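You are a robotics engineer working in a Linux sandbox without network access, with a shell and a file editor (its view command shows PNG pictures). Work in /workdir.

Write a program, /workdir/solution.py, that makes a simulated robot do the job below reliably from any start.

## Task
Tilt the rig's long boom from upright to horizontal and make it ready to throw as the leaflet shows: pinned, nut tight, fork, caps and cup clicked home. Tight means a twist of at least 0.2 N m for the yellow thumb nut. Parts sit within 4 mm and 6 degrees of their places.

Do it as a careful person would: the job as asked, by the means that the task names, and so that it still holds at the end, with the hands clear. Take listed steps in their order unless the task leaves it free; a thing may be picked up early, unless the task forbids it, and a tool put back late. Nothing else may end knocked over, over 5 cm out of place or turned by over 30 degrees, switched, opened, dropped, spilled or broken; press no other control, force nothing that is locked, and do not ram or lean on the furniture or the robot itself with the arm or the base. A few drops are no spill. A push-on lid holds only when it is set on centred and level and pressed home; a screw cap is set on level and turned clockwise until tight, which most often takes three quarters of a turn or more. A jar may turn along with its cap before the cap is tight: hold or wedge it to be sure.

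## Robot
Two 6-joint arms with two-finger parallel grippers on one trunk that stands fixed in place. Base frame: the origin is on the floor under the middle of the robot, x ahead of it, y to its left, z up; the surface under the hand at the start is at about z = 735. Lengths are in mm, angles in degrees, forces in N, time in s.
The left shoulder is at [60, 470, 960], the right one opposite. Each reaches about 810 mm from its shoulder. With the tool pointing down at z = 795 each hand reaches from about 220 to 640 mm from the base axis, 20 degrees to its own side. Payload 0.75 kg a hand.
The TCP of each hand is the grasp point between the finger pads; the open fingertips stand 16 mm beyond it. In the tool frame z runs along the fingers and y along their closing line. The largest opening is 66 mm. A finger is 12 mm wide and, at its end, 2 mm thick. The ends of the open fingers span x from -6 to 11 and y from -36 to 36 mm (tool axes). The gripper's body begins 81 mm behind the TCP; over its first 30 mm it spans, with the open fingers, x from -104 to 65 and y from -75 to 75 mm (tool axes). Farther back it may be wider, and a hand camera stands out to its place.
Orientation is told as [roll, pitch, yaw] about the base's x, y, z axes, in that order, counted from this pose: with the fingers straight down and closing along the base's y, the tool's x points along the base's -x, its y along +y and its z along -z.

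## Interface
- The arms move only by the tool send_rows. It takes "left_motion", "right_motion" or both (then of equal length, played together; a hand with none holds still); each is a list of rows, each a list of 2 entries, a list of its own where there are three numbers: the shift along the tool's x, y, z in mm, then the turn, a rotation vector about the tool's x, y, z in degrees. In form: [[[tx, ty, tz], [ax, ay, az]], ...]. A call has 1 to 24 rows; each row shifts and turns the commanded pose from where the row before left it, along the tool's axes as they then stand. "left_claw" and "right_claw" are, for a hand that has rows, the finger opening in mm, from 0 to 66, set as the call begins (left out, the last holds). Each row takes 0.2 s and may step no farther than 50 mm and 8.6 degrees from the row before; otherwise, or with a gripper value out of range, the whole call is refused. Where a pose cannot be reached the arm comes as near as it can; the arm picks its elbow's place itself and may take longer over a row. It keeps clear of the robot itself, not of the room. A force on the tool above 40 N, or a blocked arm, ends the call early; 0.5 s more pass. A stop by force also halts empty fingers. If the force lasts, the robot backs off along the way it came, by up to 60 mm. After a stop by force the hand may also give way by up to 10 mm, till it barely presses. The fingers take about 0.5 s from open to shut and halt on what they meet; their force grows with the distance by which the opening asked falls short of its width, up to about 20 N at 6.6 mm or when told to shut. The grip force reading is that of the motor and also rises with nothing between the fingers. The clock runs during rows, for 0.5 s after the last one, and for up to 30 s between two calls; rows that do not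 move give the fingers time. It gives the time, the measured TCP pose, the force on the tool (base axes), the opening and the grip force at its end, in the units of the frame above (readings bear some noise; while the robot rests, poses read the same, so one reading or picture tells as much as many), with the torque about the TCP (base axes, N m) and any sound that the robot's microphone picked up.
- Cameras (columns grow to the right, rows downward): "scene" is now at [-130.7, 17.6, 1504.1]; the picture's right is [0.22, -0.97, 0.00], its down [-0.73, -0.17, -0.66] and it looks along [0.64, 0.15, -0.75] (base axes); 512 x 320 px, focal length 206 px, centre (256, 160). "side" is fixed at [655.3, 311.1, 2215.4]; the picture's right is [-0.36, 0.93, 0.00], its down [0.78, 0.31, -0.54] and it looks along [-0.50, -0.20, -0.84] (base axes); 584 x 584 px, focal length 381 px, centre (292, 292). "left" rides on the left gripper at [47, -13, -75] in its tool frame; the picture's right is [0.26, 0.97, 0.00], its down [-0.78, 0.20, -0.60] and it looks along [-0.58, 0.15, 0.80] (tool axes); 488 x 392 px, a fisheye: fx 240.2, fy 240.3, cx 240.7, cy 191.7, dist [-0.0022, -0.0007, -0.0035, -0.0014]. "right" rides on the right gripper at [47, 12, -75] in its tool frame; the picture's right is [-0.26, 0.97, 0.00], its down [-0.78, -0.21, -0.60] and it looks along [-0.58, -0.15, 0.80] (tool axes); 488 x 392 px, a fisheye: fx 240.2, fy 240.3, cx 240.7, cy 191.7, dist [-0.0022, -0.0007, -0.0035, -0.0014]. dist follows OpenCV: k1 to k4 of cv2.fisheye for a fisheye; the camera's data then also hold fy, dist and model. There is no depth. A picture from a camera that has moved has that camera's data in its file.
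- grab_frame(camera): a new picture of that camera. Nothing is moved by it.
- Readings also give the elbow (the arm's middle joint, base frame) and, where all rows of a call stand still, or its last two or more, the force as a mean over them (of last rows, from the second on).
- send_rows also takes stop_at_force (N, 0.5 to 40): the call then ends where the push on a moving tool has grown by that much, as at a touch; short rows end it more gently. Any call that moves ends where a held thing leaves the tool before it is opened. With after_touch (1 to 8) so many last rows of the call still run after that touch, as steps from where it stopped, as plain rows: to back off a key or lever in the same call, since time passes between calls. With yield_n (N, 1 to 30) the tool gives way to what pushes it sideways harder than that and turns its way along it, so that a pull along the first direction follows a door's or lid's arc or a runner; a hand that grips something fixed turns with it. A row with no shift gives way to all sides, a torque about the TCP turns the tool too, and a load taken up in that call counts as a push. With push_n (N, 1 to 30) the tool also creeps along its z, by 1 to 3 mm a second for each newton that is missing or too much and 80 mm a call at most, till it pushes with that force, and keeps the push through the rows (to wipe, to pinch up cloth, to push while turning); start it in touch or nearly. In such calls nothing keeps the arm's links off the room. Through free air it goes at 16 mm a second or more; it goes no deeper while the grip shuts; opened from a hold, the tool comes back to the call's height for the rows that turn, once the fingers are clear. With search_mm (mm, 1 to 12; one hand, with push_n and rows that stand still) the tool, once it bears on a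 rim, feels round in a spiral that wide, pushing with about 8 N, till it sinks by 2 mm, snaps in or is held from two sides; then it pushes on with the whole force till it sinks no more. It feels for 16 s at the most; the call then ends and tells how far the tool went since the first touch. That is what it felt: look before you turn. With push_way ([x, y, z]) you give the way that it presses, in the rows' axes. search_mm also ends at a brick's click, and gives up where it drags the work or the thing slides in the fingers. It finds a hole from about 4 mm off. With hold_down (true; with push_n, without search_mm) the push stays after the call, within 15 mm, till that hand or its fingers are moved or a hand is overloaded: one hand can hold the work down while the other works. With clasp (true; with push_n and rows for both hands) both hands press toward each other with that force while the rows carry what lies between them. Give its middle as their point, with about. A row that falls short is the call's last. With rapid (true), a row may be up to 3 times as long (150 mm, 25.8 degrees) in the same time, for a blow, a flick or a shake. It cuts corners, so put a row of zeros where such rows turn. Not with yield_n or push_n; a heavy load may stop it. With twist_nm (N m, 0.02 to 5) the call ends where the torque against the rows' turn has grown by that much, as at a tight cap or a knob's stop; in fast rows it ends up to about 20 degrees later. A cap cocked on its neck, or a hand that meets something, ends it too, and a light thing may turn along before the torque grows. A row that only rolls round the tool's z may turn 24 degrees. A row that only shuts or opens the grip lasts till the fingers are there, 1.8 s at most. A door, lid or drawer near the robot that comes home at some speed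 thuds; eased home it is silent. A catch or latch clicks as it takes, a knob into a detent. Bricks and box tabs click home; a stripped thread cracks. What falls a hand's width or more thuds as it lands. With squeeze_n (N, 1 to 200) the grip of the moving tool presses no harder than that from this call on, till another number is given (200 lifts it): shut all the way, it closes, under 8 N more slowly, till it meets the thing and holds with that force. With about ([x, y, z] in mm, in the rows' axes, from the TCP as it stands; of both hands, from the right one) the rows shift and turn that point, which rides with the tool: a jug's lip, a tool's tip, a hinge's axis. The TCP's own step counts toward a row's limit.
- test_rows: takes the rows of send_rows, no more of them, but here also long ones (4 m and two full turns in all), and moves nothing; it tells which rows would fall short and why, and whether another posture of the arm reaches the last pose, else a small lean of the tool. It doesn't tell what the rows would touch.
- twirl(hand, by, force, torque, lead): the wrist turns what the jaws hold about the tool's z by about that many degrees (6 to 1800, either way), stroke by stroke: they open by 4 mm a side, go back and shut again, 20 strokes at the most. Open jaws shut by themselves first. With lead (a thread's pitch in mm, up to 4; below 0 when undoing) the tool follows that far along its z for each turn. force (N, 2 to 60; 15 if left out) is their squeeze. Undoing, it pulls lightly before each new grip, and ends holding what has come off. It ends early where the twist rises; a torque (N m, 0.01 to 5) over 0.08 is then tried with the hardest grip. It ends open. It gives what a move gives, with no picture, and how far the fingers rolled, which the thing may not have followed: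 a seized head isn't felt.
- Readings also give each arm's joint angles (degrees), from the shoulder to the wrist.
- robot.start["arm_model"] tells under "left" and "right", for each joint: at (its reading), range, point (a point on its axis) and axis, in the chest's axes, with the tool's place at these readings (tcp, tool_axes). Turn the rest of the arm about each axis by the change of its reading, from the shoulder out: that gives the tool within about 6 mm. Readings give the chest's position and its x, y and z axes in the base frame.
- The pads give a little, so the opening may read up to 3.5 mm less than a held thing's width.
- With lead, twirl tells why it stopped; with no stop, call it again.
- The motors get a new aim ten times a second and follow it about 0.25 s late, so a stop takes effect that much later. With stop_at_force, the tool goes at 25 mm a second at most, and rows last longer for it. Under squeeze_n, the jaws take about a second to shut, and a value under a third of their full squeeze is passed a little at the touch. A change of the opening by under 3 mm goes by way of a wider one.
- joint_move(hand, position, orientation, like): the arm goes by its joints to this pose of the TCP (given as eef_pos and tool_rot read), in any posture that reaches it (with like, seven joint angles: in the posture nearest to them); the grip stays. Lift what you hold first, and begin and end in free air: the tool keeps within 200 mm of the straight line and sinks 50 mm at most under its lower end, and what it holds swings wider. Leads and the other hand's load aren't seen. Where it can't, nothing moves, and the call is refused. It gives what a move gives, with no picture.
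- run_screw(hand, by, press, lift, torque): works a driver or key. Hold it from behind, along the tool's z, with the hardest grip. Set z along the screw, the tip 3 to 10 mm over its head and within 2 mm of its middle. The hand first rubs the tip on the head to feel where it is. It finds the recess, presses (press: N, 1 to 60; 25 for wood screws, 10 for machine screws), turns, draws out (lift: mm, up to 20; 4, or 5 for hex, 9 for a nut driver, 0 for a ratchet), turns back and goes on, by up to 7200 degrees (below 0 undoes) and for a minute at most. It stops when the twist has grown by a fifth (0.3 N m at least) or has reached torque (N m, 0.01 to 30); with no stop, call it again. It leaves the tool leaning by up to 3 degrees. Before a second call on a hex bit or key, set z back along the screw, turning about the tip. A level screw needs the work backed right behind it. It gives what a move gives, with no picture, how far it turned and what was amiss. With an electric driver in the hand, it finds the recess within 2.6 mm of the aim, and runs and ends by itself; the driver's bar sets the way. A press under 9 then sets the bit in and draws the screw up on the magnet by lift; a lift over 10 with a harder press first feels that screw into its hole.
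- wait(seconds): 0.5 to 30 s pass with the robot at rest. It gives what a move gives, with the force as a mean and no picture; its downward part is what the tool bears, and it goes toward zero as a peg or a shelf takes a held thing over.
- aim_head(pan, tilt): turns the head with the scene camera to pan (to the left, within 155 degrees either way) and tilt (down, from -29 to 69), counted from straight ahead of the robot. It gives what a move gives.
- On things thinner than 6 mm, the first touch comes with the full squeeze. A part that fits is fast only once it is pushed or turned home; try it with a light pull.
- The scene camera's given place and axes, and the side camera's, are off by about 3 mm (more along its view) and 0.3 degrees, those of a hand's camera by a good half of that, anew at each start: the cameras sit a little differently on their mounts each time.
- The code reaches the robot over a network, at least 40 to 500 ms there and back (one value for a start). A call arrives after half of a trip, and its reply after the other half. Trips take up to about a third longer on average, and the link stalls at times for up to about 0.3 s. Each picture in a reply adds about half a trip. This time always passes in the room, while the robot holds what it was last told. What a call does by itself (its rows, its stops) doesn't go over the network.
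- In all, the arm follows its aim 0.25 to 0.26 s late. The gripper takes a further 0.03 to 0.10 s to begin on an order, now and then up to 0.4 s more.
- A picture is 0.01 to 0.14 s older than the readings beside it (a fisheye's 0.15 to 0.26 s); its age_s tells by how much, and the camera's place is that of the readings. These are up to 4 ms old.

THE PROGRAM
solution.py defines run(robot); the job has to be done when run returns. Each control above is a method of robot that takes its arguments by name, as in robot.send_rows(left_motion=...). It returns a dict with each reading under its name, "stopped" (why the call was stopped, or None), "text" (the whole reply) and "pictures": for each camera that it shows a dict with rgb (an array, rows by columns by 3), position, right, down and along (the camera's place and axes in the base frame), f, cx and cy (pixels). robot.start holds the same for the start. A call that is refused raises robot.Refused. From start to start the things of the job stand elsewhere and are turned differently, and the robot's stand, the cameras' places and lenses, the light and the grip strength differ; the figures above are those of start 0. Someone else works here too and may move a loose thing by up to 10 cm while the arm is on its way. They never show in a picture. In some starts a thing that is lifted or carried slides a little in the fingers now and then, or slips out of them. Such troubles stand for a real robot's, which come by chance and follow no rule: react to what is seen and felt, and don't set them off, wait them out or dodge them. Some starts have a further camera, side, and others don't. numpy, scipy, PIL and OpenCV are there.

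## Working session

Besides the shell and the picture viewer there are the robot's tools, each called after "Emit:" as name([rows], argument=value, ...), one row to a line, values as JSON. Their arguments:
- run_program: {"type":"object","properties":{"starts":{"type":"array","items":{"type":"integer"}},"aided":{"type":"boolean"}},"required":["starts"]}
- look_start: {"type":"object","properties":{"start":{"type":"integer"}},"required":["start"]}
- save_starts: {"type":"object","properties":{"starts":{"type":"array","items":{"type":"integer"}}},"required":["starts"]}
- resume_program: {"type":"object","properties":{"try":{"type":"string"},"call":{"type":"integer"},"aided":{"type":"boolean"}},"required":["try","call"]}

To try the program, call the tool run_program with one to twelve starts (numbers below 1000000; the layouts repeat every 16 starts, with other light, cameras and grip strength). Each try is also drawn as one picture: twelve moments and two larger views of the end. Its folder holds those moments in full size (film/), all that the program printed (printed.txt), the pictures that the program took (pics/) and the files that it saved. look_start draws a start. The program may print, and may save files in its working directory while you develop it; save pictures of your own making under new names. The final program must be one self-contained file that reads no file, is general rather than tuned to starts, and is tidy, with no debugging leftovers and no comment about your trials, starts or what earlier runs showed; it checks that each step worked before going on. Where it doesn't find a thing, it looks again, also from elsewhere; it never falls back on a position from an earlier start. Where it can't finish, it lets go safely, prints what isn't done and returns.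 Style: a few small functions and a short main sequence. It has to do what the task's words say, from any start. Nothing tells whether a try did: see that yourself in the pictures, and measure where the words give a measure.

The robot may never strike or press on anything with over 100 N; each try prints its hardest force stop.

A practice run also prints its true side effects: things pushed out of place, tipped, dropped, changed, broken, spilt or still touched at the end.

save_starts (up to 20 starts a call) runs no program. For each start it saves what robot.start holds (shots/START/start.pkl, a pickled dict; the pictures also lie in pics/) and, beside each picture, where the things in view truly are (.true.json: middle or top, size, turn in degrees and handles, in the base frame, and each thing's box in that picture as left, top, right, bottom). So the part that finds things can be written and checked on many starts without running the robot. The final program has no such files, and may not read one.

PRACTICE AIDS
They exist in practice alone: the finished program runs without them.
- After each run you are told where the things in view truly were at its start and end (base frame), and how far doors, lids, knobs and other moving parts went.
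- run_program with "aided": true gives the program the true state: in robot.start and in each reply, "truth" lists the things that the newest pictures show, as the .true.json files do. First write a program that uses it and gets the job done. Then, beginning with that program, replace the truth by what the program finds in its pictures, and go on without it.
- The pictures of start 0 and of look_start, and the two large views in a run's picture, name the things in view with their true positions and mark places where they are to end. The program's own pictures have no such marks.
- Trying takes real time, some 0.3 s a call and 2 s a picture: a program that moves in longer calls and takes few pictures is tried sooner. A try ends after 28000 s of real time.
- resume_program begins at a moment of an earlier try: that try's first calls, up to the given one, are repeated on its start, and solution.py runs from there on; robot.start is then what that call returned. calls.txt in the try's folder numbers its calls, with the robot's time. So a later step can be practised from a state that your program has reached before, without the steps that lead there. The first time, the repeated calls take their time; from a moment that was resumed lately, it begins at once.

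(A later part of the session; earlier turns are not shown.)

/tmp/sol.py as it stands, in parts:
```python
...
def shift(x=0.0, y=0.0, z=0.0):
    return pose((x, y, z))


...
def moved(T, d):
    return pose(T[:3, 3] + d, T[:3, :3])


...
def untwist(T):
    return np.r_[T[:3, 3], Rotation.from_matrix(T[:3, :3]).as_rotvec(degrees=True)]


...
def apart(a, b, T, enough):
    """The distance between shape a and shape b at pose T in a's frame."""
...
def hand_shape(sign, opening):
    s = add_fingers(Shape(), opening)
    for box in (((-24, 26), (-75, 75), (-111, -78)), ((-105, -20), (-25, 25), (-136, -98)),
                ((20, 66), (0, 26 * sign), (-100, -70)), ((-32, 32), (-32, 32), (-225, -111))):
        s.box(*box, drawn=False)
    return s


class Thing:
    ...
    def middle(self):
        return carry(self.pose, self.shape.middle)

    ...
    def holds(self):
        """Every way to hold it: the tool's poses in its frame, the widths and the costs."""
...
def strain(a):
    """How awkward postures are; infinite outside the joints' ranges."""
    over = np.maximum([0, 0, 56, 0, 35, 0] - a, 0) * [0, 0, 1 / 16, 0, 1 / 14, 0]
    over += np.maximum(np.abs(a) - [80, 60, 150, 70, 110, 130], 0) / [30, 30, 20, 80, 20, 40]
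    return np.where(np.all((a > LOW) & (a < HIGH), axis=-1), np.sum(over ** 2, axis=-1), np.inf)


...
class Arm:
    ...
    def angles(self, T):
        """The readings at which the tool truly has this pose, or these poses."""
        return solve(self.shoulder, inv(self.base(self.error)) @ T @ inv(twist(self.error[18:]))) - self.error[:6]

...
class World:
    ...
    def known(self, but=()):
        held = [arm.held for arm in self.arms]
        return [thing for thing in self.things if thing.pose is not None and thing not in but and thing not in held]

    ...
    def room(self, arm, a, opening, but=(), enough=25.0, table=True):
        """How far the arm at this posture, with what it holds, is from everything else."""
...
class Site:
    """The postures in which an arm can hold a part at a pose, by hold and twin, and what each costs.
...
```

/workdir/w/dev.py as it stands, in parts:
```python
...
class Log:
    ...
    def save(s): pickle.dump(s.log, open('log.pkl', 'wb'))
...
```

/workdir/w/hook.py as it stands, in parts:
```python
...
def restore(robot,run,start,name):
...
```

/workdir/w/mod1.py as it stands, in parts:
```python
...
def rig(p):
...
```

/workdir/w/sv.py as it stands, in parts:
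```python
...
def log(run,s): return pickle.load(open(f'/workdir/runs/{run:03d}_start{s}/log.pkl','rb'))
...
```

View /tmp/m.png

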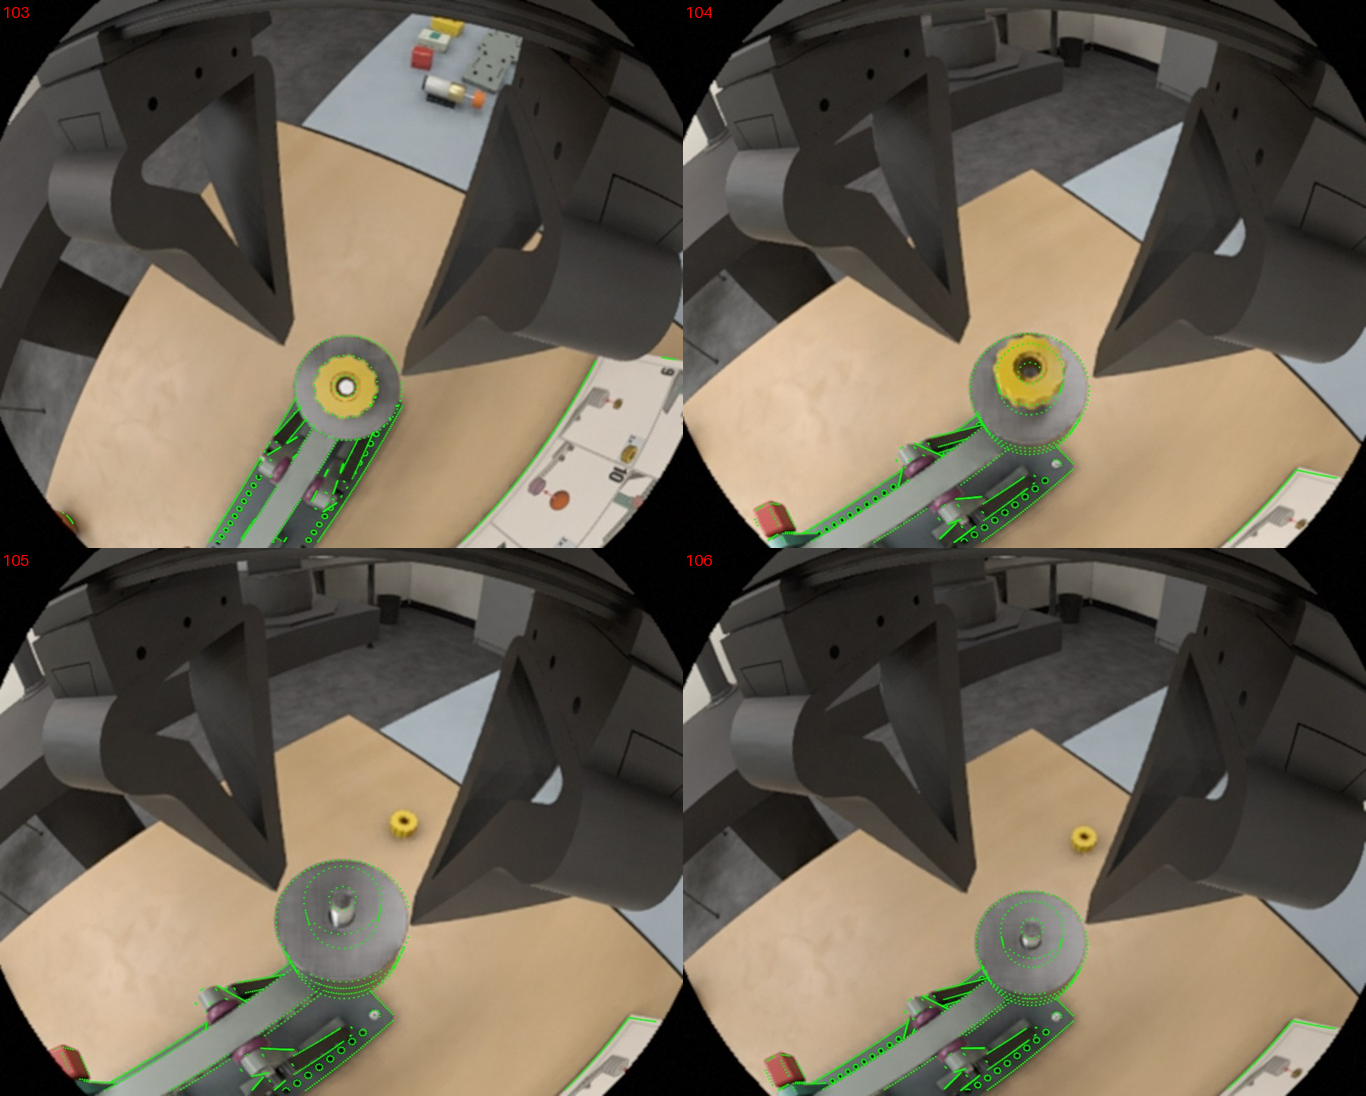

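```bash
cd /workdir/w; cat > /tmp/x.py <<'E'
from sv import *
for s in (18,16,26,21,27,30):
    L=log(25,s); print(s,[(i,n,round(r['t']),l[7:],[k for k in kw if 'motion' in k or 'claw' in k]) for i,(n,kw,r) in enumerate(L) if 't' in r for l in r['text'].split('\n') if l.startswith('heard') and 'snap' not in l])
L=log(25,18)
for i in range(1040,1063):
    n,kw,r=L[i]
    if 't' in r: print(i,n,r['t'],r['left_eef_pos'],r['left_wrist_force'],r['left_opening'],kw.get('left_claw'))
E
python - < /tmp/x.py; cd ../runs; for s in 21 27; do grep -A1 wring 025_start$s/trace.txt | grep -v '^--' | sed 's/dq.*F/F/' | cut -c1-150; done
```

```text
18 [(961, 'send_rows', 1463, 'thud', ['left_motion', 'left_claw']), (1039, 'send_rows', 1596, 'pop', ['left_motion']), (1042, 'send_rows', 1602, 'thud', ['left_motion', 'left_claw']), (1177, 'send_rows', 1829, 'pop, pop', ['left_motion', 'left_claw'])]
16 [(541, 'send_rows', 984, 'pop', ['left_motion', 'left_claw']), (561, 'send_rows', 1016, 'pop', ['left_motion', 'left_claw']), (562, 'send_rows', 1019, 'pop', ['left_motion']), (638, 'send_rows', 1165, 'pop', ['right_motion', 'right_claw'])]
26 [(503, 'send_rows', 1052, 'pop', ['right_motion']), (542, 'send_rows', 1132, 'pop', ['left_motion'])]
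21 []
27 []
30 []
1040 send_rows 1599.1 [560.1, 189.3, 907.4] [0.3, -0.2, -0.8] 24.7 None
1041 send_rows 1600.3 [560.4, 189.2, 907.4] [-0.1, -0.1, -1.0] 24.7 None
1042 send_rows 1601.9 [560.4, 189.4, 909.3] [-10.2, 4.2, -3.0] 40.7 40.7
1043 send_rows 1604.7 [560.4, 190.8, 952.2] [-1.7, 1.3, -1.0] 40.7 None
1044 send_rows 1610.3 [562.8, 190.2, 940.4] [-1.2, 2.0, 1.1] 41.6 42.0
1045 send_rows 1615.7 [563.1, 190.9, 930.7] [-13.1, 8.1, -3.7] 41.6 42.0
1046 send_rows 1620.9 [563.6, 190.9, 917.1] [10.9, -5.5, 2.2] 41.6 42.0
1047 joint_move 1621.7 [562.8, 191.3, 912.2] [1.5, -0.2, 2.7] 41.6 None
1048 wait 1622.8 [562.4, 191.5, 910.3] [4.1, -2.7, 3.4] 41.6 None
1049 wait 1623.9 [562.3, 191.5, 909.9] [3.0, -2.1, 2.0] 41.6 None
1051 send_rows 1626.2 [560.7, 190.2, 921.0] [15.5, -7.7, 1.5] 41.6 None
1052 send_rows 1627.8 [558.1, 189.7, 908.2] [15.8, -8.9, 1.0] 41.6 None
1053 send_rows 1628.8 [558.6, 190.8, 905.4] [15.7, -9.4, 0.6] 41.6 None
1054 send_rows 1629.8 [558.9, 191.8, 903.2] [17.1, -10.0, -0.1] 41.6 None
1055 send_rows 1630.8 [559.1, 191.7, 903.4] [12.8, -7.4, 0.2] 41.6 None
1056 send_rows 1631.8 [559.1, 192.0, 899.8] [14.1, -8.2, 0.3] 41.6 None
1057 send_rows 1633.6 [558.7, 191.8, 900.0] [6.3, -3.7, 0.4] 7.2 0.0
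1058 send_rows 1634.8 [558.8, 191.9, 899.9] [12.1, -7.4, 4.5] 7.2 None
1059 send_rows 1636.5 [558.9, 191.8, 899.0] [11.1, -6.9, 1.1] 37.3 37.0
1060 send_rows 1639.3 [558.8, 191.5, 944.2] [0.6, -0.4, 1.1] 37.3 None
1061 wait 1640.4 [558.8, 191.6, 944.0] [-1.2, 0.1, 1.3] 37.3 None
  wring 0.05 lag 0.2 j6 -144 o 24.6 [8.7, -3.6, 5.1]
   mv [ 0.1 -0.   0.2] miss [0.5 2.3 1.5] F [0.2, 0.4, 9.1] o 24.7 push [ 0. -0. -2.]
  wring 0.08 lag 0.5 j6 -144 o 24.2 [7.5, -2.6, 8.1]
   mv [0.1 0.  0.2] miss [1.1 2.3 1.2] F [-2.2, -0.3, 7.1] o 24.6 push [ 0. -0. -2.]
  wring 0.08 lag 0.4 j6 -144 o 24.5 [1.4, -1.7, 0.1]
   mv [ 0.1 -0.   0.1] miss [ 0.1  2.  -0.1] F [3.6, -2.8, 0.4] o 24.5 push [ 0. -0. -2.]
  wring 0.09 lag 0.2 j6 -144 o 24.5 [-12.2, 5.6, 0.8]
   mv [ 0.1 -0.   0.1] miss [1.6 2.6 1.2] F [-13.8, 5.3, -0.3] o 24.5 push [ 0. -0. -2.]
  wring 0.09 lag 0.3 j6 -144 o 24.2 [2.4, -1.2, 5.3]
   mv [0.1 0.  0.2] miss [0.8 1.9 1.3] F [-5.1, 0.8, 7.1] o 24.2 push [ 0. -0. -2.]
  wring 0.10 lag 0.3 j6 -144 o 24.8 [14.8, -6.1, -0.2]
   mv [-0.  -0.   0.2] miss [ 1.3  3.5 -0.9] F [-10.4, 3.5, -3.7] o 24.8 push [ 0. -0. -2.]
  wring 0.07 lag 0.3 j6 -144 o 24.3 [-11.3, 4.5, -0.9]
   mv [ 0.1 -0.1  0.2] miss [0.6 0.9 1.5] F [0.0, 0.9, 9.0] o 24.4 push [ 0. -0. -2.]
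  wring 0.09 lag 0.5 j6 -144 o 24.3 [-1.4, -0.6, 4.0]
  STOP left send_rows [-23.  45.  50.   1.  87.  75.] [5.1, -2.6, 1.3] [0.01, 0.03, -0.03] stopped in row 24 (left hand): the held thing left the tool
  wring 0.44 lag 1.2 j6 -124 o 25.1 [-2.6, 2.3, 0.7]
> let_go
  wring 0.10 lag 0.9 j6 -144 o 24.2 [1.6, -0.8, 5.5]
   mv [0.3 0.  0.2] miss [0.6 2.1 1.2] F [2.6, -1.4, 12.1] o 24.2 push [-0. -0. -2.]
  wring 0.06 lag 0.5 j6 -144 o 24.6 [-0.2, 0.7, 5.2]
   mv [0.3 0.1 0.3] miss [0.6 2.3 1.3] F [-1.6, 0.1, 7.2] o 24.6 push [-0. -0. -2.]
  wring 0.03 lag 0.2 j6 -144 o 24.2 [-3.5, 0.7, 3.4]
   mv [0.2 0.1 0.2] miss [0.7 2.  0.9] F [-3.2, -0.6, 5.3] o 24.2 push [-0. -0. -2.]
  wring 0.06 lag 0.4 j6 -145 o 24.4 [2.2, 0.3, 5.0]
   mv [ 0.3 -0.   0.1] miss [0.4 1.7 1.2] F [-3.1, -0.6, 3.9] o 24.4 push [-0. -0. -2.]
  wring 0.08 lag 0.2 j6 -144 o 24.2 [-2.4, 1.6, 2.9]
   mv [0.2 0.1 0.1] miss [0.6 1.3 1.2] F [-4.5, 0.1, 1.0] o 24.1 push [-0. -0. -2.]
  wring 0.10 lag 0.3 j6 -144 o 24.3 [1.2, -1.1, 5.4]
   mv [0.2 0.2 0.1] miss [1.  2.7 1.3] F [-6.9, 0.1, 2.6] o 24.3 push [-0. -0. -2.]
  wring 0.05 lag 0.5 j6 -144 o 24.4 [-0.7, 0.6, 5.9]
   mv [0.4 0.1 0.2] miss [0.6 2.6 1.3] F [-0.9, -1.8, 10.1] o 24.4 push [-0. -0. -2.]
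  wring 0.05 lag 0.6 j6 -145 o 24.5 [-0.4, 0.8, 4.1]
  STOP left send_rows [-21.  29.  79.  -1.  74.  43.] [-6.1, 1.4, 1.2] [-0.07, -0.19, -0.05] stopped in row 17 (left hand): the torque grew by the amo
  wring 0.48 lag 1.8 j6 -125 o 24.2 [1.7, 0.5, 2.9]
> let_go
```

```bash
cd /workdir/runs; grep -n '#####\|TROUBLE\|^relay\|^pick\|== end' 025_start30/trace.txt | cut -c1-110 | awk '!/== end True/' | head -70
```

```text
27:##### bring_forward pin
32:##### bring_forward extension
37:##### bring_forward cap
42:##### bring_forward cap
49:relay cap inf 1s
50:relay cap inf 1s
51:relay ball 0.8 6s
52:pick ball right [ -2.   0.   6.   0. 120.   0.] [  36.   64.   58.   81.   42. -110.]
92:  TROUBLE the cap was hemmed in
94:== end False t 182 call 76 tilt 55.3
95:##### bring_forward cap
102:  TROUBLE the cap is not to be seen
104:== end False t 196 call 82 tilt 55.4
105:##### bring_forward cap
113:##### bring_forward cup
115:##### bring_forward disc
117:##### bring_forward disc
122:##### bring_forward disc
123:relay disc inf 1s
124:relay disc inf 0s
125:  TROUBLE the disc is out of reach
127:== end False t 223 call 93 tilt 55.1
128:##### bring_forward disc
129:relay disc inf 2s
130:relay disc inf 1s
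131:  TROUBLE the disc is out of reach
133:== end False t 223 call 93 tilt 55.1
134:##### bring_forward disc
135:relay disc inf 1s
136:relay disc inf 1s
137:  TROUBLE the disc is out of reach
139:== end False t 223 call 93 tilt 55.1
140:##### bring_forward nut
142:##### bring_forward ball
144:##### mount fork
145:relay fork 0.9 4s
146:pick fork left [  1.   0.  83.   0. 150.   0.] [-74.  43.  77.  30.  39. -57.]
188:pick fork left [ -2.   0.  83.   0. 120.   0.] [-36.  43.  94. -65.  70. 134.]
249:##### lower_boom
285:##### mount pin
286:relay pin 1.0 1s
287:pick pin right [  3.   0.   9.   0. 180.   0.] [ 31.  50.  71.   2.  58. -32.]
328:pick pin left [  0.   0.  12.   0. 165.   0.] [-67.  48.  75.  12.  44. -37.]
390:##### mount extension
391:pick extension right [   0.  -54.   16. -110. -110.  -30.] [12. 41. 98. 21. 66. 23.]
449:##### mount cap
450:relay cap 1.6 2s
451:pick cap right [  1.   0.  20.   0. 165.   0.] [ 50.  57.  58. -14.  57.  64.]
490:pick cap left [   9.    0.   16.   -0. -150.   -0.] [-52.  56.  64. -34.  55. -88.]
551:##### mount cap
552:relay cap 2.6 2s
553:pick cap left [   9.    0.   16.   -0. -150.   -0.] [-29.  37. 107. -37.  52. -47.]
616:##### mount cup
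617:pick cup right [   6.    0.   16.   -0. -150.   -0.] [ 22.  56.  65.  35.  43. 104.]
738:##### mount disc
739:pick disc left [   7.    0.   17.   -0. -165.   -0.] [-41.  40.  94. -18.  49. -70.]
802:##### mount disc
803:pick disc left [   7.    0.   17.   -0. -165.   -0.] [ -49.   52.   70.  -16.   55. -102.]
864:##### mount disc
865:relay disc inf 1s
866:  TROUBLE the disc is out of reach
868:== end False t 1100 call 590 tilt -0.1
869:##### mount disc
870:relay disc inf 1s
871:  TROUBLE the disc is out of reach
873:== end False t 1100 call 590 tilt -0.1
874:##### mount disc
875:relay disc inf 1s
876:  TROUBLE the disc is out of reach
878:== end False t 1100 call 590 tilt -0.1
```

```bash
cd /workdir/w; cat > /tmp/x.py <<'E'
from hook import *
from h_work import *
from sv import true_parts
np.set_printoptions(precision=1,suppress=True,linewidth=170)
W,_=restore(None,25,30,'mount0')
print('rig',untwist(W.rig.pose),'leaflet',untwist(W.leaflet.pose))
for p in W.parts: print(p.name,p.middle(),round(p.merit,2))
p=W.parts[8]
for arm in W.arms:
    s=Site(W,arm,p,p.pose); c=s.costs.copy(); print(arm.side,np.isfinite(c).sum(),np.sort(c.ravel())[:5])
    for k in np.argsort(c.ravel())[:14]:
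        h,t=np.unravel_index(k,c.shape)
        if not np.isfinite(c[h,t]): break
        T=s.tools[h,t]
        print(round(c[h,t],1),T[:3,2].round(2),s.postures[h,t].round(),[round(W.room(arm,arm.angles(x),66,[p],13,table=False),1) if np.isfinite(strain(arm.angles(x))) else None for x in (T,moved(T,Z*30),T@shift(z=-20),T@shift(z=-45))])
E
python - < /tmp/x.py; python - <<'E'
from PIL import Image
a=Image.open('/workdir/shots/14/pics/000_scene.png').crop((180,90,400,230)); a.resize((1100,700),Image.LANCZOS).save('/tmp/m.png')
E
```

```text
rig [511.1 176.1 735.    0.    0.    0. ] leaflet [729.4  51.8 735.    0.    0.   -2.2]
fork [511.1  76.1 801.5] 0.8
pin [ 523.8 -178.4  744. ] 0.86
extension [ 419.7 -335.9  744. ] 0.78
cap [472.1 -47.7 742. ] 0.6
cap [341.6 196.1 742. ] 0.56
cup [ 594.4 -157.6  747. ] 0.71
disc [361.3 135.7 741. ] 0.48
disc [380.6  21.6 741. ] 0.8
disc [611.5 -23.6 741. ] 0.49
nut [404.7 321.3 742.5] 0.47
ball [411.1 -57.4 761. ] 1.0
left 0 [inf inf inf inf inf]
right 4 [0.4 0.5 2.3 2.5 inf]
0.4 [ 0.7  0.2 -0.7] [  45.   66.   51.  -44.   28. -120.] [np.float64(-2.0), 13, np.float64(-4.5), np.float64(-4.5)]
0.5 [ 0.3  0.6 -0.7] [ 33.  66.  52.  46.  26. 116.] [np.float64(-1.0), 13, np.float64(9.1), 13]
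2.3 [ 0.6  0.4 -0.7] [  41.   63.   58.  -26.   15. -149.] [np.float64(8.4), 13, 13, None]
2.5 [ 0.5  0.5 -0.7] [ 37.  63.  58.  25.  14. 149.] [np.float64(7.0), 13, None, None]
```

View /tmp/m.png

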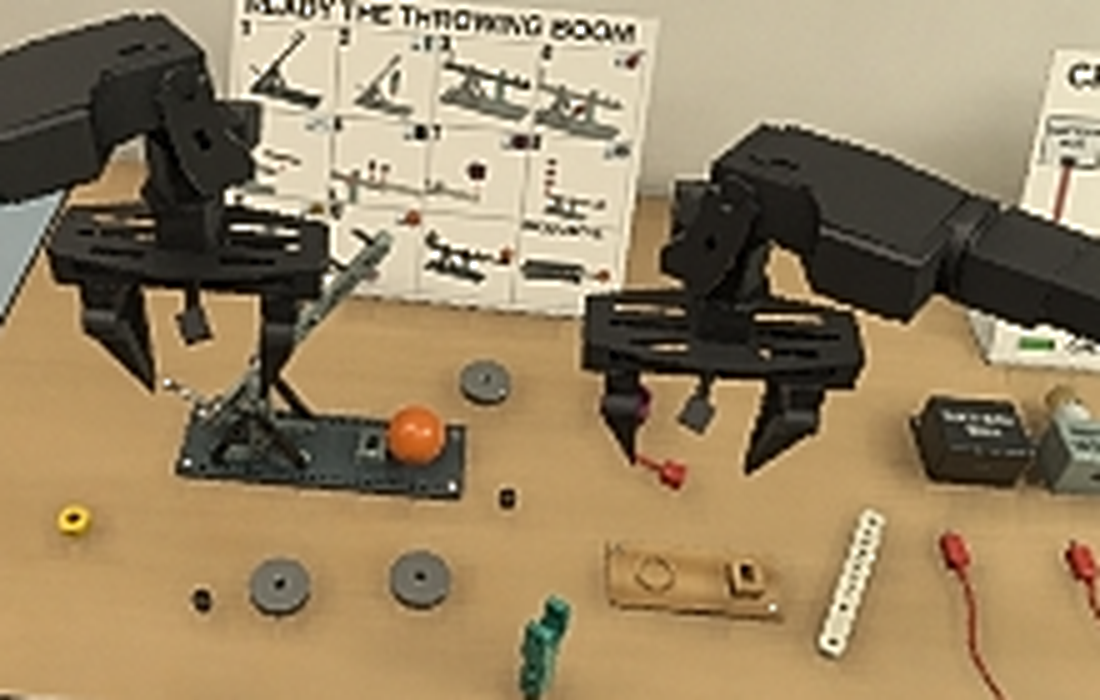

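```bash
cd /workdir/w; cat > /tmp/x.py <<'E'
from hook import *
from h_work import *
np.set_printoptions(precision=2,suppress=True,linewidth=170)
W,_=restore(None,25,30,'mount0')
p=W.parts[8]; arm=W.arms[1]
print(len(p.holds[0]),[ (untwist(h).round().tolist(),c) for h,c in zip(p.holds[0],p.holds[2])])
s=Site(W,arm,p,p.pose); c=s.costs.copy()
for k in np.argsort(c.ravel())[:4]:
    h,t=np.unravel_index(k,c.shape); T=s.tools[h,t]
    for x in (T,T@shift(z=-20),T@shift(z=-45)):
        print(h,t,[(o.name,round(apart(hand_shape(1,66),o.shape,inv(x)@o.pose,13),1)) for o in W.known([p]) if apart(hand_shape(1,66),o.shape,inv(x)@o.pose,13)<12])
for q in W.parts: print(q.name,len(q.holds[0]),len(q.twins))
E
python - < /tmp/x.py; sed -n 95,113p ../runs/025_start30/trace.txt | cut -c1-250; cat /tmp/b.py
```

```text
96 [([-4.0, 0.0, 2.0, 0.0, 0.0, 0.0], np.float64(0.0)), ([-4.0, 0.0, -2.0, 0.0, 0.0, 0.0], np.float64(0.1)), ([-4.0, 0.0, -4.0, 0.0, 0.0, 0.0], np.float64(0.3)), ([-4.0, 0.0, -6.0, 0.0, 0.0, 0.0], np.float64(0.9)), ([-5.0, 0.0, 3.0, 0.0, 15.0, 0.0], np.float64(0.0)), ([-6.0, 0.0, -1.0, 0.0, 15.0, 0.0], np.float64(0.1)), ([-7.0, 0.0, -3.0, 0.0, 15.0, 0.0], np.float64(0.3)), ([-7.0, 0.0, -4.0, 0.0, 15.0, 0.0], np.float64(0.9)), ([-6.0, 0.0, 5.0, 0.0, 30.0, 0.0], np.float64(0.0)), ([-8.0, 0.0, 1.0, 0.0, 30.0, 0.0], np.float64(0.1)), ([-9.0, 0.0, -1.0, 0.0, 30.0, 0.0], np.float64(0.3)), ([-10.0, 0.0, -2.0, 0.0, 30.0, 0.0], np.float64(0.9)), ([-7.0, 0.0, 6.0, 0.0, 45.0, 0.0], np.float64(0.0)), ([-9.0, 0.0, 4.0, 0.0, 45.0, 0.0], np.float64(0.1)), ([-11.0, 0.0, 2.0, 0.0, 45.0, 0.0], np.float64(0.3)), ([-12.0, 0.0, 1.0, 0.0, 45.0, 0.0], np.float64(0.9)), ([-6.0, 0.0, 8.0, 0.0, 60.0, 0.0], np.float64(0.0)), ([-10.0, 0.0, 6.0, 0.0, 60.0, 0.0], np.float64(0.1)), ([-12.0, 0.0, 5.0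, 0.0, 60.0, 0.0], np.float64(0.3)), ([-13.0, 0.0, 4.0, 0.0, 60.0, 0.0], np.float64(0.9)), ([-6.0, 0.0, 10.0, 0.0, 75.0, 0.0], np.float64(0.0)), ([-10.0, 0.0, 9.0, 0.0, 75.0, 0.0], np.float64(0.1)), ([-12.0, 0.0, 8.0, 0.0, 75.0, 0.0], np.float64(0.3)), ([-14.0, 0.0, 8.0, 0.0, 75.0, 0.0], np.float64(0.9)), ([-5.0, 0.0, 11.0, 0.0, 90.0, 0.0], np.float64(0.0)), ([-9.0, 0.0, 11.0, 0.0, 90.0, 0.0], np.float64(0.1)), ([-12.0, 0.0, 11.0, 0.0, 90.0, 0.0], np.float64(0.3)), ([-13.0, 0.0, 11.0, 0.0, 90.0, 0.0], np.float64(0.9)), ([-4.0, 0.0, 12.0, 0.0, 105.0, 0.0], np.float64(0.0)), ([-8.0, 0.0, 13.0, 0.0, 105.0, 0.0], np.float64(0.1)), ([-10.0, 0.0, 14.0, 0.0, 105.0, 0.0], np.float64(0.3)), ([-11.0, 0.0, 14.0, 0.0, 105.0, 0.0], np.float64(0.9)), ([-2.0, 0.0, 13.0, 0.0, 120.0, 0.0], np.float64(0.0)), ([-6.0, 0.0, 15.0, 0.0, 120.0, 0.0], np.float64(0.1)), ([-8.0, 0.0, 16.0, 0.0, 120.0, 0.0], np.float64(0.3)), ([-9.0, 0.0, 17.0, 0.0, 120.0, 0.0], np.float64(0.9)), ([-1.0, 0.0, 14.0, 0.0, 135.0, 0.0], np.float64(0.0)), ([-3.0, 0.0, 16.0, 0.0, 135.0, 0.0], np.float64(0.1)), ([-5.0, 0.0, 18.0, 0.0, 135.0, 0.0], np.float64(0.3)), ([-6.0, 0.0, 19.0, 0.0, 135.0, 0.0], np.float64(0.9)), ([1.0, 0.0, 13.0, 0.0, 150.0, 0.0], np.float64(0.0)), ([-1.0, 0.0, 17.0, 0.0, 150.0, 0.0], np.float64(0.1)), ([-2.0, 0.0, 19.0, 0.0, 150.0, 0.0], np.float64(0.3)), ([-3.0, 0.0, 20.0, 0.0, 150.0, 0.0], np.float64(0.9)), ([3.0, 0.0, 13.0, 0.0, 165.0, 0.0], np.float64(0.0)), ([2.0, 0.0, 17.0, 0.0, 165.0, 0.0], np.float64(0.1)), ([1.0, 0.0, 19.0, 0.0, 165.0, 0.0], np.float64(0.3)), ([1.0, 0.0, 21.0, 0.0, 165.0, 0.0], np.float64(0.9)), ([4.0, 0.0, 12.0, 0.0, 180.0, 0.0], np.float64(0.0)), ([4.0, 0.0, 16.0, 0.0, 180.0, 0.0], np.float64(0.1)), ([4.0, 0.0, 18.0, 0.0, 180.0, 0.0], np.float64(0.3)), ([4.0, 0.0, 20.0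, 0.0, 180.0, 0.0], np.float64(0.9)), ([5.0, 0.0, 11.0, -0.0, -165.0, -0.0], np.float64(0.0)), ([6.0, 0.0, 15.0, -0.0, -165.0, -0.0], np.float64(0.1)), ([7.0, 0.0, 17.0, -0.0, -165.0, -0.0], np.float64(0.3)), ([7.0, 0.0, 18.0, -0.0, -165.0, -0.0], np.float64(0.9)), ([6.0, 0.0, 9.0, -0.0, -150.0, -0.0], np.float64(0.0)), ([8.0, 0.0, 13.0, -0.0, -150.0, -0.0], np.float64(0.1)), ([9.0, 0.0, 15.0, -0.0, -150.0, -0.0], np.float64(0.3)), ([10.0, 0.0, 16.0, -0.0, -150.0, -0.0], np.float64(0.9)), ([7.0, 0.0, 8.0, -0.0, -135.0, -0.0], np.float64(0.0)), ([9.0, 0.0, 10.0, -0.0, -135.0, -0.0], np.float64(0.1)), ([11.0, 0.0, 12.0, -0.0, -135.0, -0.0], np.float64(0.3)), ([12.0, 0.0, 13.0, -0.0, -135.0, -0.0], np.float64(0.9)), ([6.0, 0.0, 6.0, -0.0, -120.0, -0.0], np.float64(0.0)), ([10.0, 0.0, 8.0, -0.0, -120.0, -0.0], np.float64(0.1)), ([12.0, 0.0, 9.0, -0.0, -120.0, -0.0], np.float64(0.3)), ([13.0, 0.0, 10.0, -0.0, -120.0, -0.0], np.float64(0.9)), ([6.0, 0.0, 4.0, -0.0, -105.0, -0.0], np.float64(0.0)), ([10.0, 0.0, 5.0, -0.0, -105.0, -0.0], np.float64(0.1)), ([12.0, 0.0, 6.0, -0.0, -105.0, -0.0], np.float64(0.3)), ([14.0, 0.0, 6.0, -0.0, -105.0, -0.0], np.float64(0.9)), ([5.0, 0.0, 3.0, -0.0, -90.0, -0.0], np.float64(0.0)), ([9.0, 0.0, 3.0, -0.0, -90.0, -0.0], np.float64(0.1)), ([12.0, 0.0, 3.0, -0.0, -90.0, -0.0], np.float64(0.3)), ([13.0, 0.0, 3.0, -0.0, -90.0, -0.0], np.float64(0.9)), ([4.0, 0.0, 2.0, 0.0, -75.0, 0.0], np.float64(0.0)), ([8.0, 0.0, 1.0, 0.0, -75.0, 0.0], np.float64(0.1)), ([10.0, 0.0, -0.0, 0.0, -75.0, 0.0], np.float64(0.3)), ([11.0, 0.0, -0.0, 0.0, -75.0, 0.0], np.float64(0.9)), ([2.0, 0.0, 1.0, 0.0, -60.0, 0.0], np.float64(0.0)), ([6.0, 0.0, -1.0, 0.0, -60.0, 0.0], np.float64(0.1)), ([8.0, 0.0, -2.0, 0.0, -60.0, 0.0], np.float64(0.3)), ([9.0, 0.0, -3.0, 0.0, -60.0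, 0.0], np.float64(0.9)), ([1.0, 0.0, 0.0, 0.0, -45.0, 0.0], np.float64(0.0)), ([3.0, 0.0, -2.0, 0.0, -45.0, 0.0], np.float64(0.1)), ([5.0, 0.0, -4.0, 0.0, -45.0, 0.0], np.float64(0.3)), ([6.0, 0.0, -5.0, 0.0, -45.0, 0.0], np.float64(0.9)), ([-1.0, 0.0, 1.0, 0.0, -30.0, 0.0], np.float64(0.0)), ([1.0, 0.0, -3.0, 0.0, -30.0, 0.0], np.float64(0.1)), ([2.0, 0.0, -5.0, 0.0, -30.0, 0.0], np.float64(0.3)), ([3.0, 0.0, -6.0, 0.0, -30.0, 0.0], np.float64(0.9)), ([-3.0, 0.0, 1.0, 0.0, -15.0, 0.0], np.float64(0.0)), ([-2.0, 0.0, -3.0, 0.0, -15.0, 0.0], np.float64(0.1)), ([-1.0, 0.0, -5.0, 0.0, -15.0, 0.0], np.float64(0.3)), ([-1.0, 0.0, -7.0, 0.0, -15.0, 0.0], np.float64(0.9))]
63 13 [('cap', np.float64(1.4)), ('ball', np.float64(-2.0)), ('rig', np.float64(10.8))]
63 13 [('ball', np.float64(-4.5))]
63 13 [('ball', np.float64(-4.5))]
63 16 [('pin', np.float64(-1.0)), ('cup', np.float64(4.6))]
63 16 [('pin', np.float64(9.1))]
63 16 []
63 14 [('rig', np.float64(8.4))]
63 14 []
63 14 []
63 15 [('pin', np.float64(10.2)), ('rig', np.float64(7.0))]
63 15 []
63 15 []
fork 428 2
pin 96 4
extension 1319 1
cap 96 24
cap 96 24
cup 96 24
disc 96 24
disc 96 24
disc 96 24
nut 96 24
ball 96 24
##### bring_forward cap
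   mv [103.5  87.6  37.4] miss [ 1.9 -0.3  1.6] dq [-0.01 -0.03 -0.27 -0.78 -0.06  0.69] [ 1  1  1  1 -1 -1] F [1.9, 1.9, 3.0] o 66.1
 locate 325 [ 0.2 -0.5  0.2 -0.  -0.1  0. ] tilt 55.41
look right 17 4.4s [ 39.  50.  66.  36.  29. -87.] for 0.54:2 pin 0.66:1 ext 0.78:1 cap 0.70:278 cup 0.79:1 dis 0.49:1 dis* 0.03:441 dis* 0.49:1 nut 0.38:1 bal 1.00:140
   mv [ -44.3 -152.6   62.1] miss [ 0.9 -0.2  1.3] dq [-0.01  0.01 -0.28 -0.19  0.2   0.49] [-1 -1  1 -1  1  1] F [10.5, 7.0, -1.4] o 66.1
 locate 190 [ 0.1 -0.1 -0.1 -0.1  0.1 -0.1] tilt 55.41
look right 18 4.6s [ 32.  34.  75.  11.  63. -62.] for* 0.54:2 pin* 0.86:1 ext 0.78:1 cap* 0.70:278 cup* 0.71:1 dis 0.49:1 dis 0.03:441 dis* 0.49:1 nut 0.38:1 bal 1.00:140
  TROUBLE the cap is not to be seen
!!! Mishap: the cap is not to be seen.
== end False t 196 call 82 tilt 55.4
##### bring_forward cap
   mv [ 21.5 123.4   5.4] miss [ 0.9 -0.3  2.3] dq [-0.04 -0.05 -0.38 -0.2   0.32  0.06] [ 1  1 -1  1 -1 -1] F [-12.1, -8.2, -0.5] o 66.1
 locate 325 [ 0.1 -0.5 -0.1 -0.1 -0.   0.1] tilt 55.49
look right 19 5.1s [  36.   47.   55.   31.   60. -108.] for 0.54:2 pin 0.86:1 ext 0.78:1 cap* 0.70:278 cap* 0.23:1 cup 0.71:1 dis* 0.49:1 dis* 0.22:11 dis 0.49:1 nut* 0.38:1 bal* 1.00:140
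   mv [-156.   159.    14.1] miss [0.1 0.9 0. ] dq [ 0.11  0.    0.05 -0.22 -0.36  0.36] [ 1  1 -1 -1 -1  1] F [-7.4, -13.0, -0.5] o 66.1
 locate 345 [ 0.1  0.4 -0.2  0.1 -0.1 -0.2] tilt 55.13
look right 20 3.9s [ 59.  47.  53.  20.  48. -48.] for 0.54:2 pin 0.86:1 ext 0.78:1 cap 0.70:278 cap* 0.56:1 cup 0.71:1 dis* 0.49:1 dis 0.22:11 dis 0.49:1 nut* 0.47:1 bal 1.00:140
== end True t 213 call 89 tilt 55.1
##### bring_forward cup
from hook import *
import h_work as S
from sv import *
for s in range(16):
    W=sim_world(s); t=time.time(); out=[]
    for a in W.arms: a.aimed()
    for p in W.parts:
        if p.pose is None: out.append(p.name+'?'); continue
        L=W.foreseen(p) if p.name!='fork' else W; seats=seat_sites(L,p)
        c,h,st,g=direct(p,p.pose,seats); o='%s %.1f'%(p.name[:3],c)
        if h is not None and p.name in('extension','cap'): o+='@%d'%g.arm.angles(g.tool(h))[2]
        if c>2.5: o+='(%.1f)'%(relay(W,p,seats)[0])
        out.append(o)
    print(s,' '.join(out),'%.0fs'%(time.time()-t),flush=True)
```

```bash
cd /workdir/runs; grep -n -B9 -A1 'TROUBLE the joint' 025_start16/trace.txt | grep -v 'locate\|^[0-9]*-[<>]' | sed 's/dq.*F/F/' | cut -c1-170 | head -24; cd ../w; cat > /tmp/x.py <<'E'
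from sv import *
L=log(25,16)
for i in list(range(538,545))+list(range(558,566))+list(range(634,644)):
    n,kw,r=L[i]
    if 't' in r: print(i,n,r['t'],[(r[s+'_eef_pos'],r[s+'_opening'],kw.get(s+'_claw')) for s in ('left','right')],[l for l in r['text'].split('\n') if l.startswith('heard')])
E
python - < /tmp/x.py
```

```text
1064-    n [ 1.4 -0.8  0.3] [-0.5  0.4 -1.5] 4
1065-    n [ 0.1  0.2 -1.3] [-0.6  0.3  0.5] 5
1066-  glide -> True
1070-   relax [-0.1  0.1  0. ] [4.7, -9.8, -2.6] o 39.5
1071-   mv [-42.8  11.6   7.8] miss [ 3.6  0.7 -0.6] F [5.0, -9.3, -4.9] o 48.2
1073:  TROUBLE the joint is not between the fingers
1074-   mv [-184.5  569.6  154. ] miss [-1.5  0.3  2. ] F [7.3, -0.5, 2.2] o 48.2
--
1195-    n [ 1.8 -0.8  0.3] [1.2 0.2 0.7] 4
1196-    n [ 1.6 -0.1  0.4] [-0.3  0.3 -0.6] 3
1197-  glide -> True
1201-   relax [-0.3  0.4  0.1] [11.4, -19.6, -5.4] o 39.6
1202-   mv [-42.8  11.9   7.7] miss [ 3.5  0.1 -2.6] F [5.1, -10.7, -4.6] o 48.4
1204:  TROUBLE the joint is not between the fingers
1205-   mv [-183.3  567.5  154.6] miss [ 0.4 -0.8  0.6] F [6.9, -0.5, 1.5] o 48.4
--
1467-    n [ 1.4 -0.4 -0.3] [ 0.9 -0.1  1. ] 4
1468-    n [ 1.6 -0.3  0.6] [-1.1  0.4  0.3] 4
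1469-  glide -> True
1473-   relax [-0.1 -0.  -0. ] [0.6, -3.5, -0.7] o 38.7
1474-   mv [-42.8  11.7   7.7] miss [ 1.7  1.4 -5.6] F [6.2, -10.2, -6.0] o 47.8
1476:  TROUBLE the joint is not between the fingers
1477-   mv [-187.4  570.8  149. ] miss [-0.  -2.1  1.7] F [0.0, -0.9, 3.7] o 47.8
538 send_rows 973.6 [([269.0, 500.4, 1013.4], 52.3, None), ([506.2, -205.4, 871.1], 62.0, None)] []
539 send_rows 974.8 [([269.0, 500.4, 1013.4], 52.3, None), ([505.4, -207.4, 867.8], 62.0, None)] []
540 send_rows 976.7 [([269.0, 500.4, 1013.4], 52.3, None), ([505.5, -207.8, 867.4], 44.7, 0.0)] []
541 send_rows 983.7 [([427.8, -2.6, 918.3], 52.3, 52.0), ([504.7, -208.3, 866.3], 44.8, None)] ['heard: pop']
542 send_rows 985.9 [([462.3, -43.0, 853.9], 52.3, 52.0), ([504.6, -208.3, 866.1], 44.8, None)] []
543 wait 987.1 [([462.5, -43.2, 854.0], 52.3, None), ([504.5, -208.3, 866.0], 44.8, None)] []
558 send_rows 1011.5 [([512.7, -59.3, 842.2], 36.5, None), ([506.9, -208.4, 864.7], 44.5, None)] []
559 send_rows 1012.7 [([512.6, -59.3, 842.2], 36.5, None), ([506.8, -208.3, 862.7], 44.4, None)] ['heard: snap']
560 send_rows 1014.1 [([512.6, -59.3, 842.2], 36.5, None), ([506.7, -208.3, 862.6], 44.4, None)] []
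561 send_rows 1015.9 [([512.2, -58.4, 840.2], 52.2, 52.5), ([505.7, -208.3, 861.0], 44.4, None)] ['heard: pop']
562 send_rows 1018.8 [([467.3, -45.9, 851.8], 52.2, None), ([505.3, -208.4, 860.2], 44.2, None)] ['heard: pop']
563 send_rows 1025.2 [([384.5, 478.1, 1001.6], 52.2, None), ([504.4, -208.7, 858.6], 43.9, None)] []
564 send_rows 1027.3 [([267.4, 501.7, 1010.6], 52.2, None), ([504.3, -208.7, 858.3], 43.9, None)] []
565 send_rows 1028.7 [([267.0, 501.6, 1010.4], 52.2, None), ([506.6, -208.2, 861.3], 43.9, None)] ['heard: snap']
634 send_rows 1159.5 [([263.9, 501.0, 1011.3], 52.2, None), ([506.3, -206.0, 872.3], 62.1, None)] []
635 send_rows 1160.7 [([263.9, 501.0, 1011.3], 52.2, None), ([506.7, -207.1, 869.7], 62.1, None)] []
636 send_rows 1161.8 [([263.9, 501.0, 1011.3], 52.2, None), ([506.9, -206.9, 868.4], 62.1, None)] []
637 send_rows 1163.0 [([263.9, 501.0, 1011.3], 52.2, None), ([507.4, -207.6, 867.9], 62.1, None)] []
638 send_rows 1165.0 [([263.9, 501.0, 1011.3], 52.2, None), ([507.5, -208.0, 866.0], 44.2, 0.0)] ['heard: pop']
639 send_rows 1171.7 [([429.5, -2.5, 920.3], 52.2, 52.0), ([507.2, -208.0, 865.3], 43.9, None)] []
640 send_rows 1173.8 [([460.7, -52.4, 849.1], 52.2, 52.0), ([507.1, -208.0, 865.1], 43.9, None)] []
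641 wait 1175.1 [([460.9, -52.6, 849.2], 52.2, None), ([507.1, -208.0, 865.0], 43.9, None)] []
643 send_rows 1177.8 [([483.8, -55.4, 847.2], 52.2, None), ([507.1, -208.0, 864.9], 43.9, None)] []
```

```bash
cat /tmp/e.py; rm -rf /tmp/src_025; cp -r /workdir/w/src /tmp/src_025
```

```text
import re
def sub(f,a,b,n=1):
    p=f'/workdir/w/src/{f}.py'; s=open(p).read(); assert s.count(a)>=1,(f,a); assert n==0 or s.count(a)==n,(f,a,s.count(a)); open(p,'w').write(s.replace(a,b))
def redef(f,name,text,indent=''):
    p=f'/workdir/w/src/{f}.py'; s=open(p).read()
    m=re.search(rf'^{indent}def {name}\(.*?(?=^{indent}(?:def |@|class |# ---)|^\S|\Z)' if indent else rf'^def {name}\(.*?(?=^(?:def |@|class |# ---|[A-Z_]+ = )|\Z)',s,re.S|re.M); assert m,(f,name)
    open(p,'w').write(s[:m.start()]+(text.strip('\n')+('\n\n' if indent else '\n\n\n') if text else '')+s[m.end():])
```

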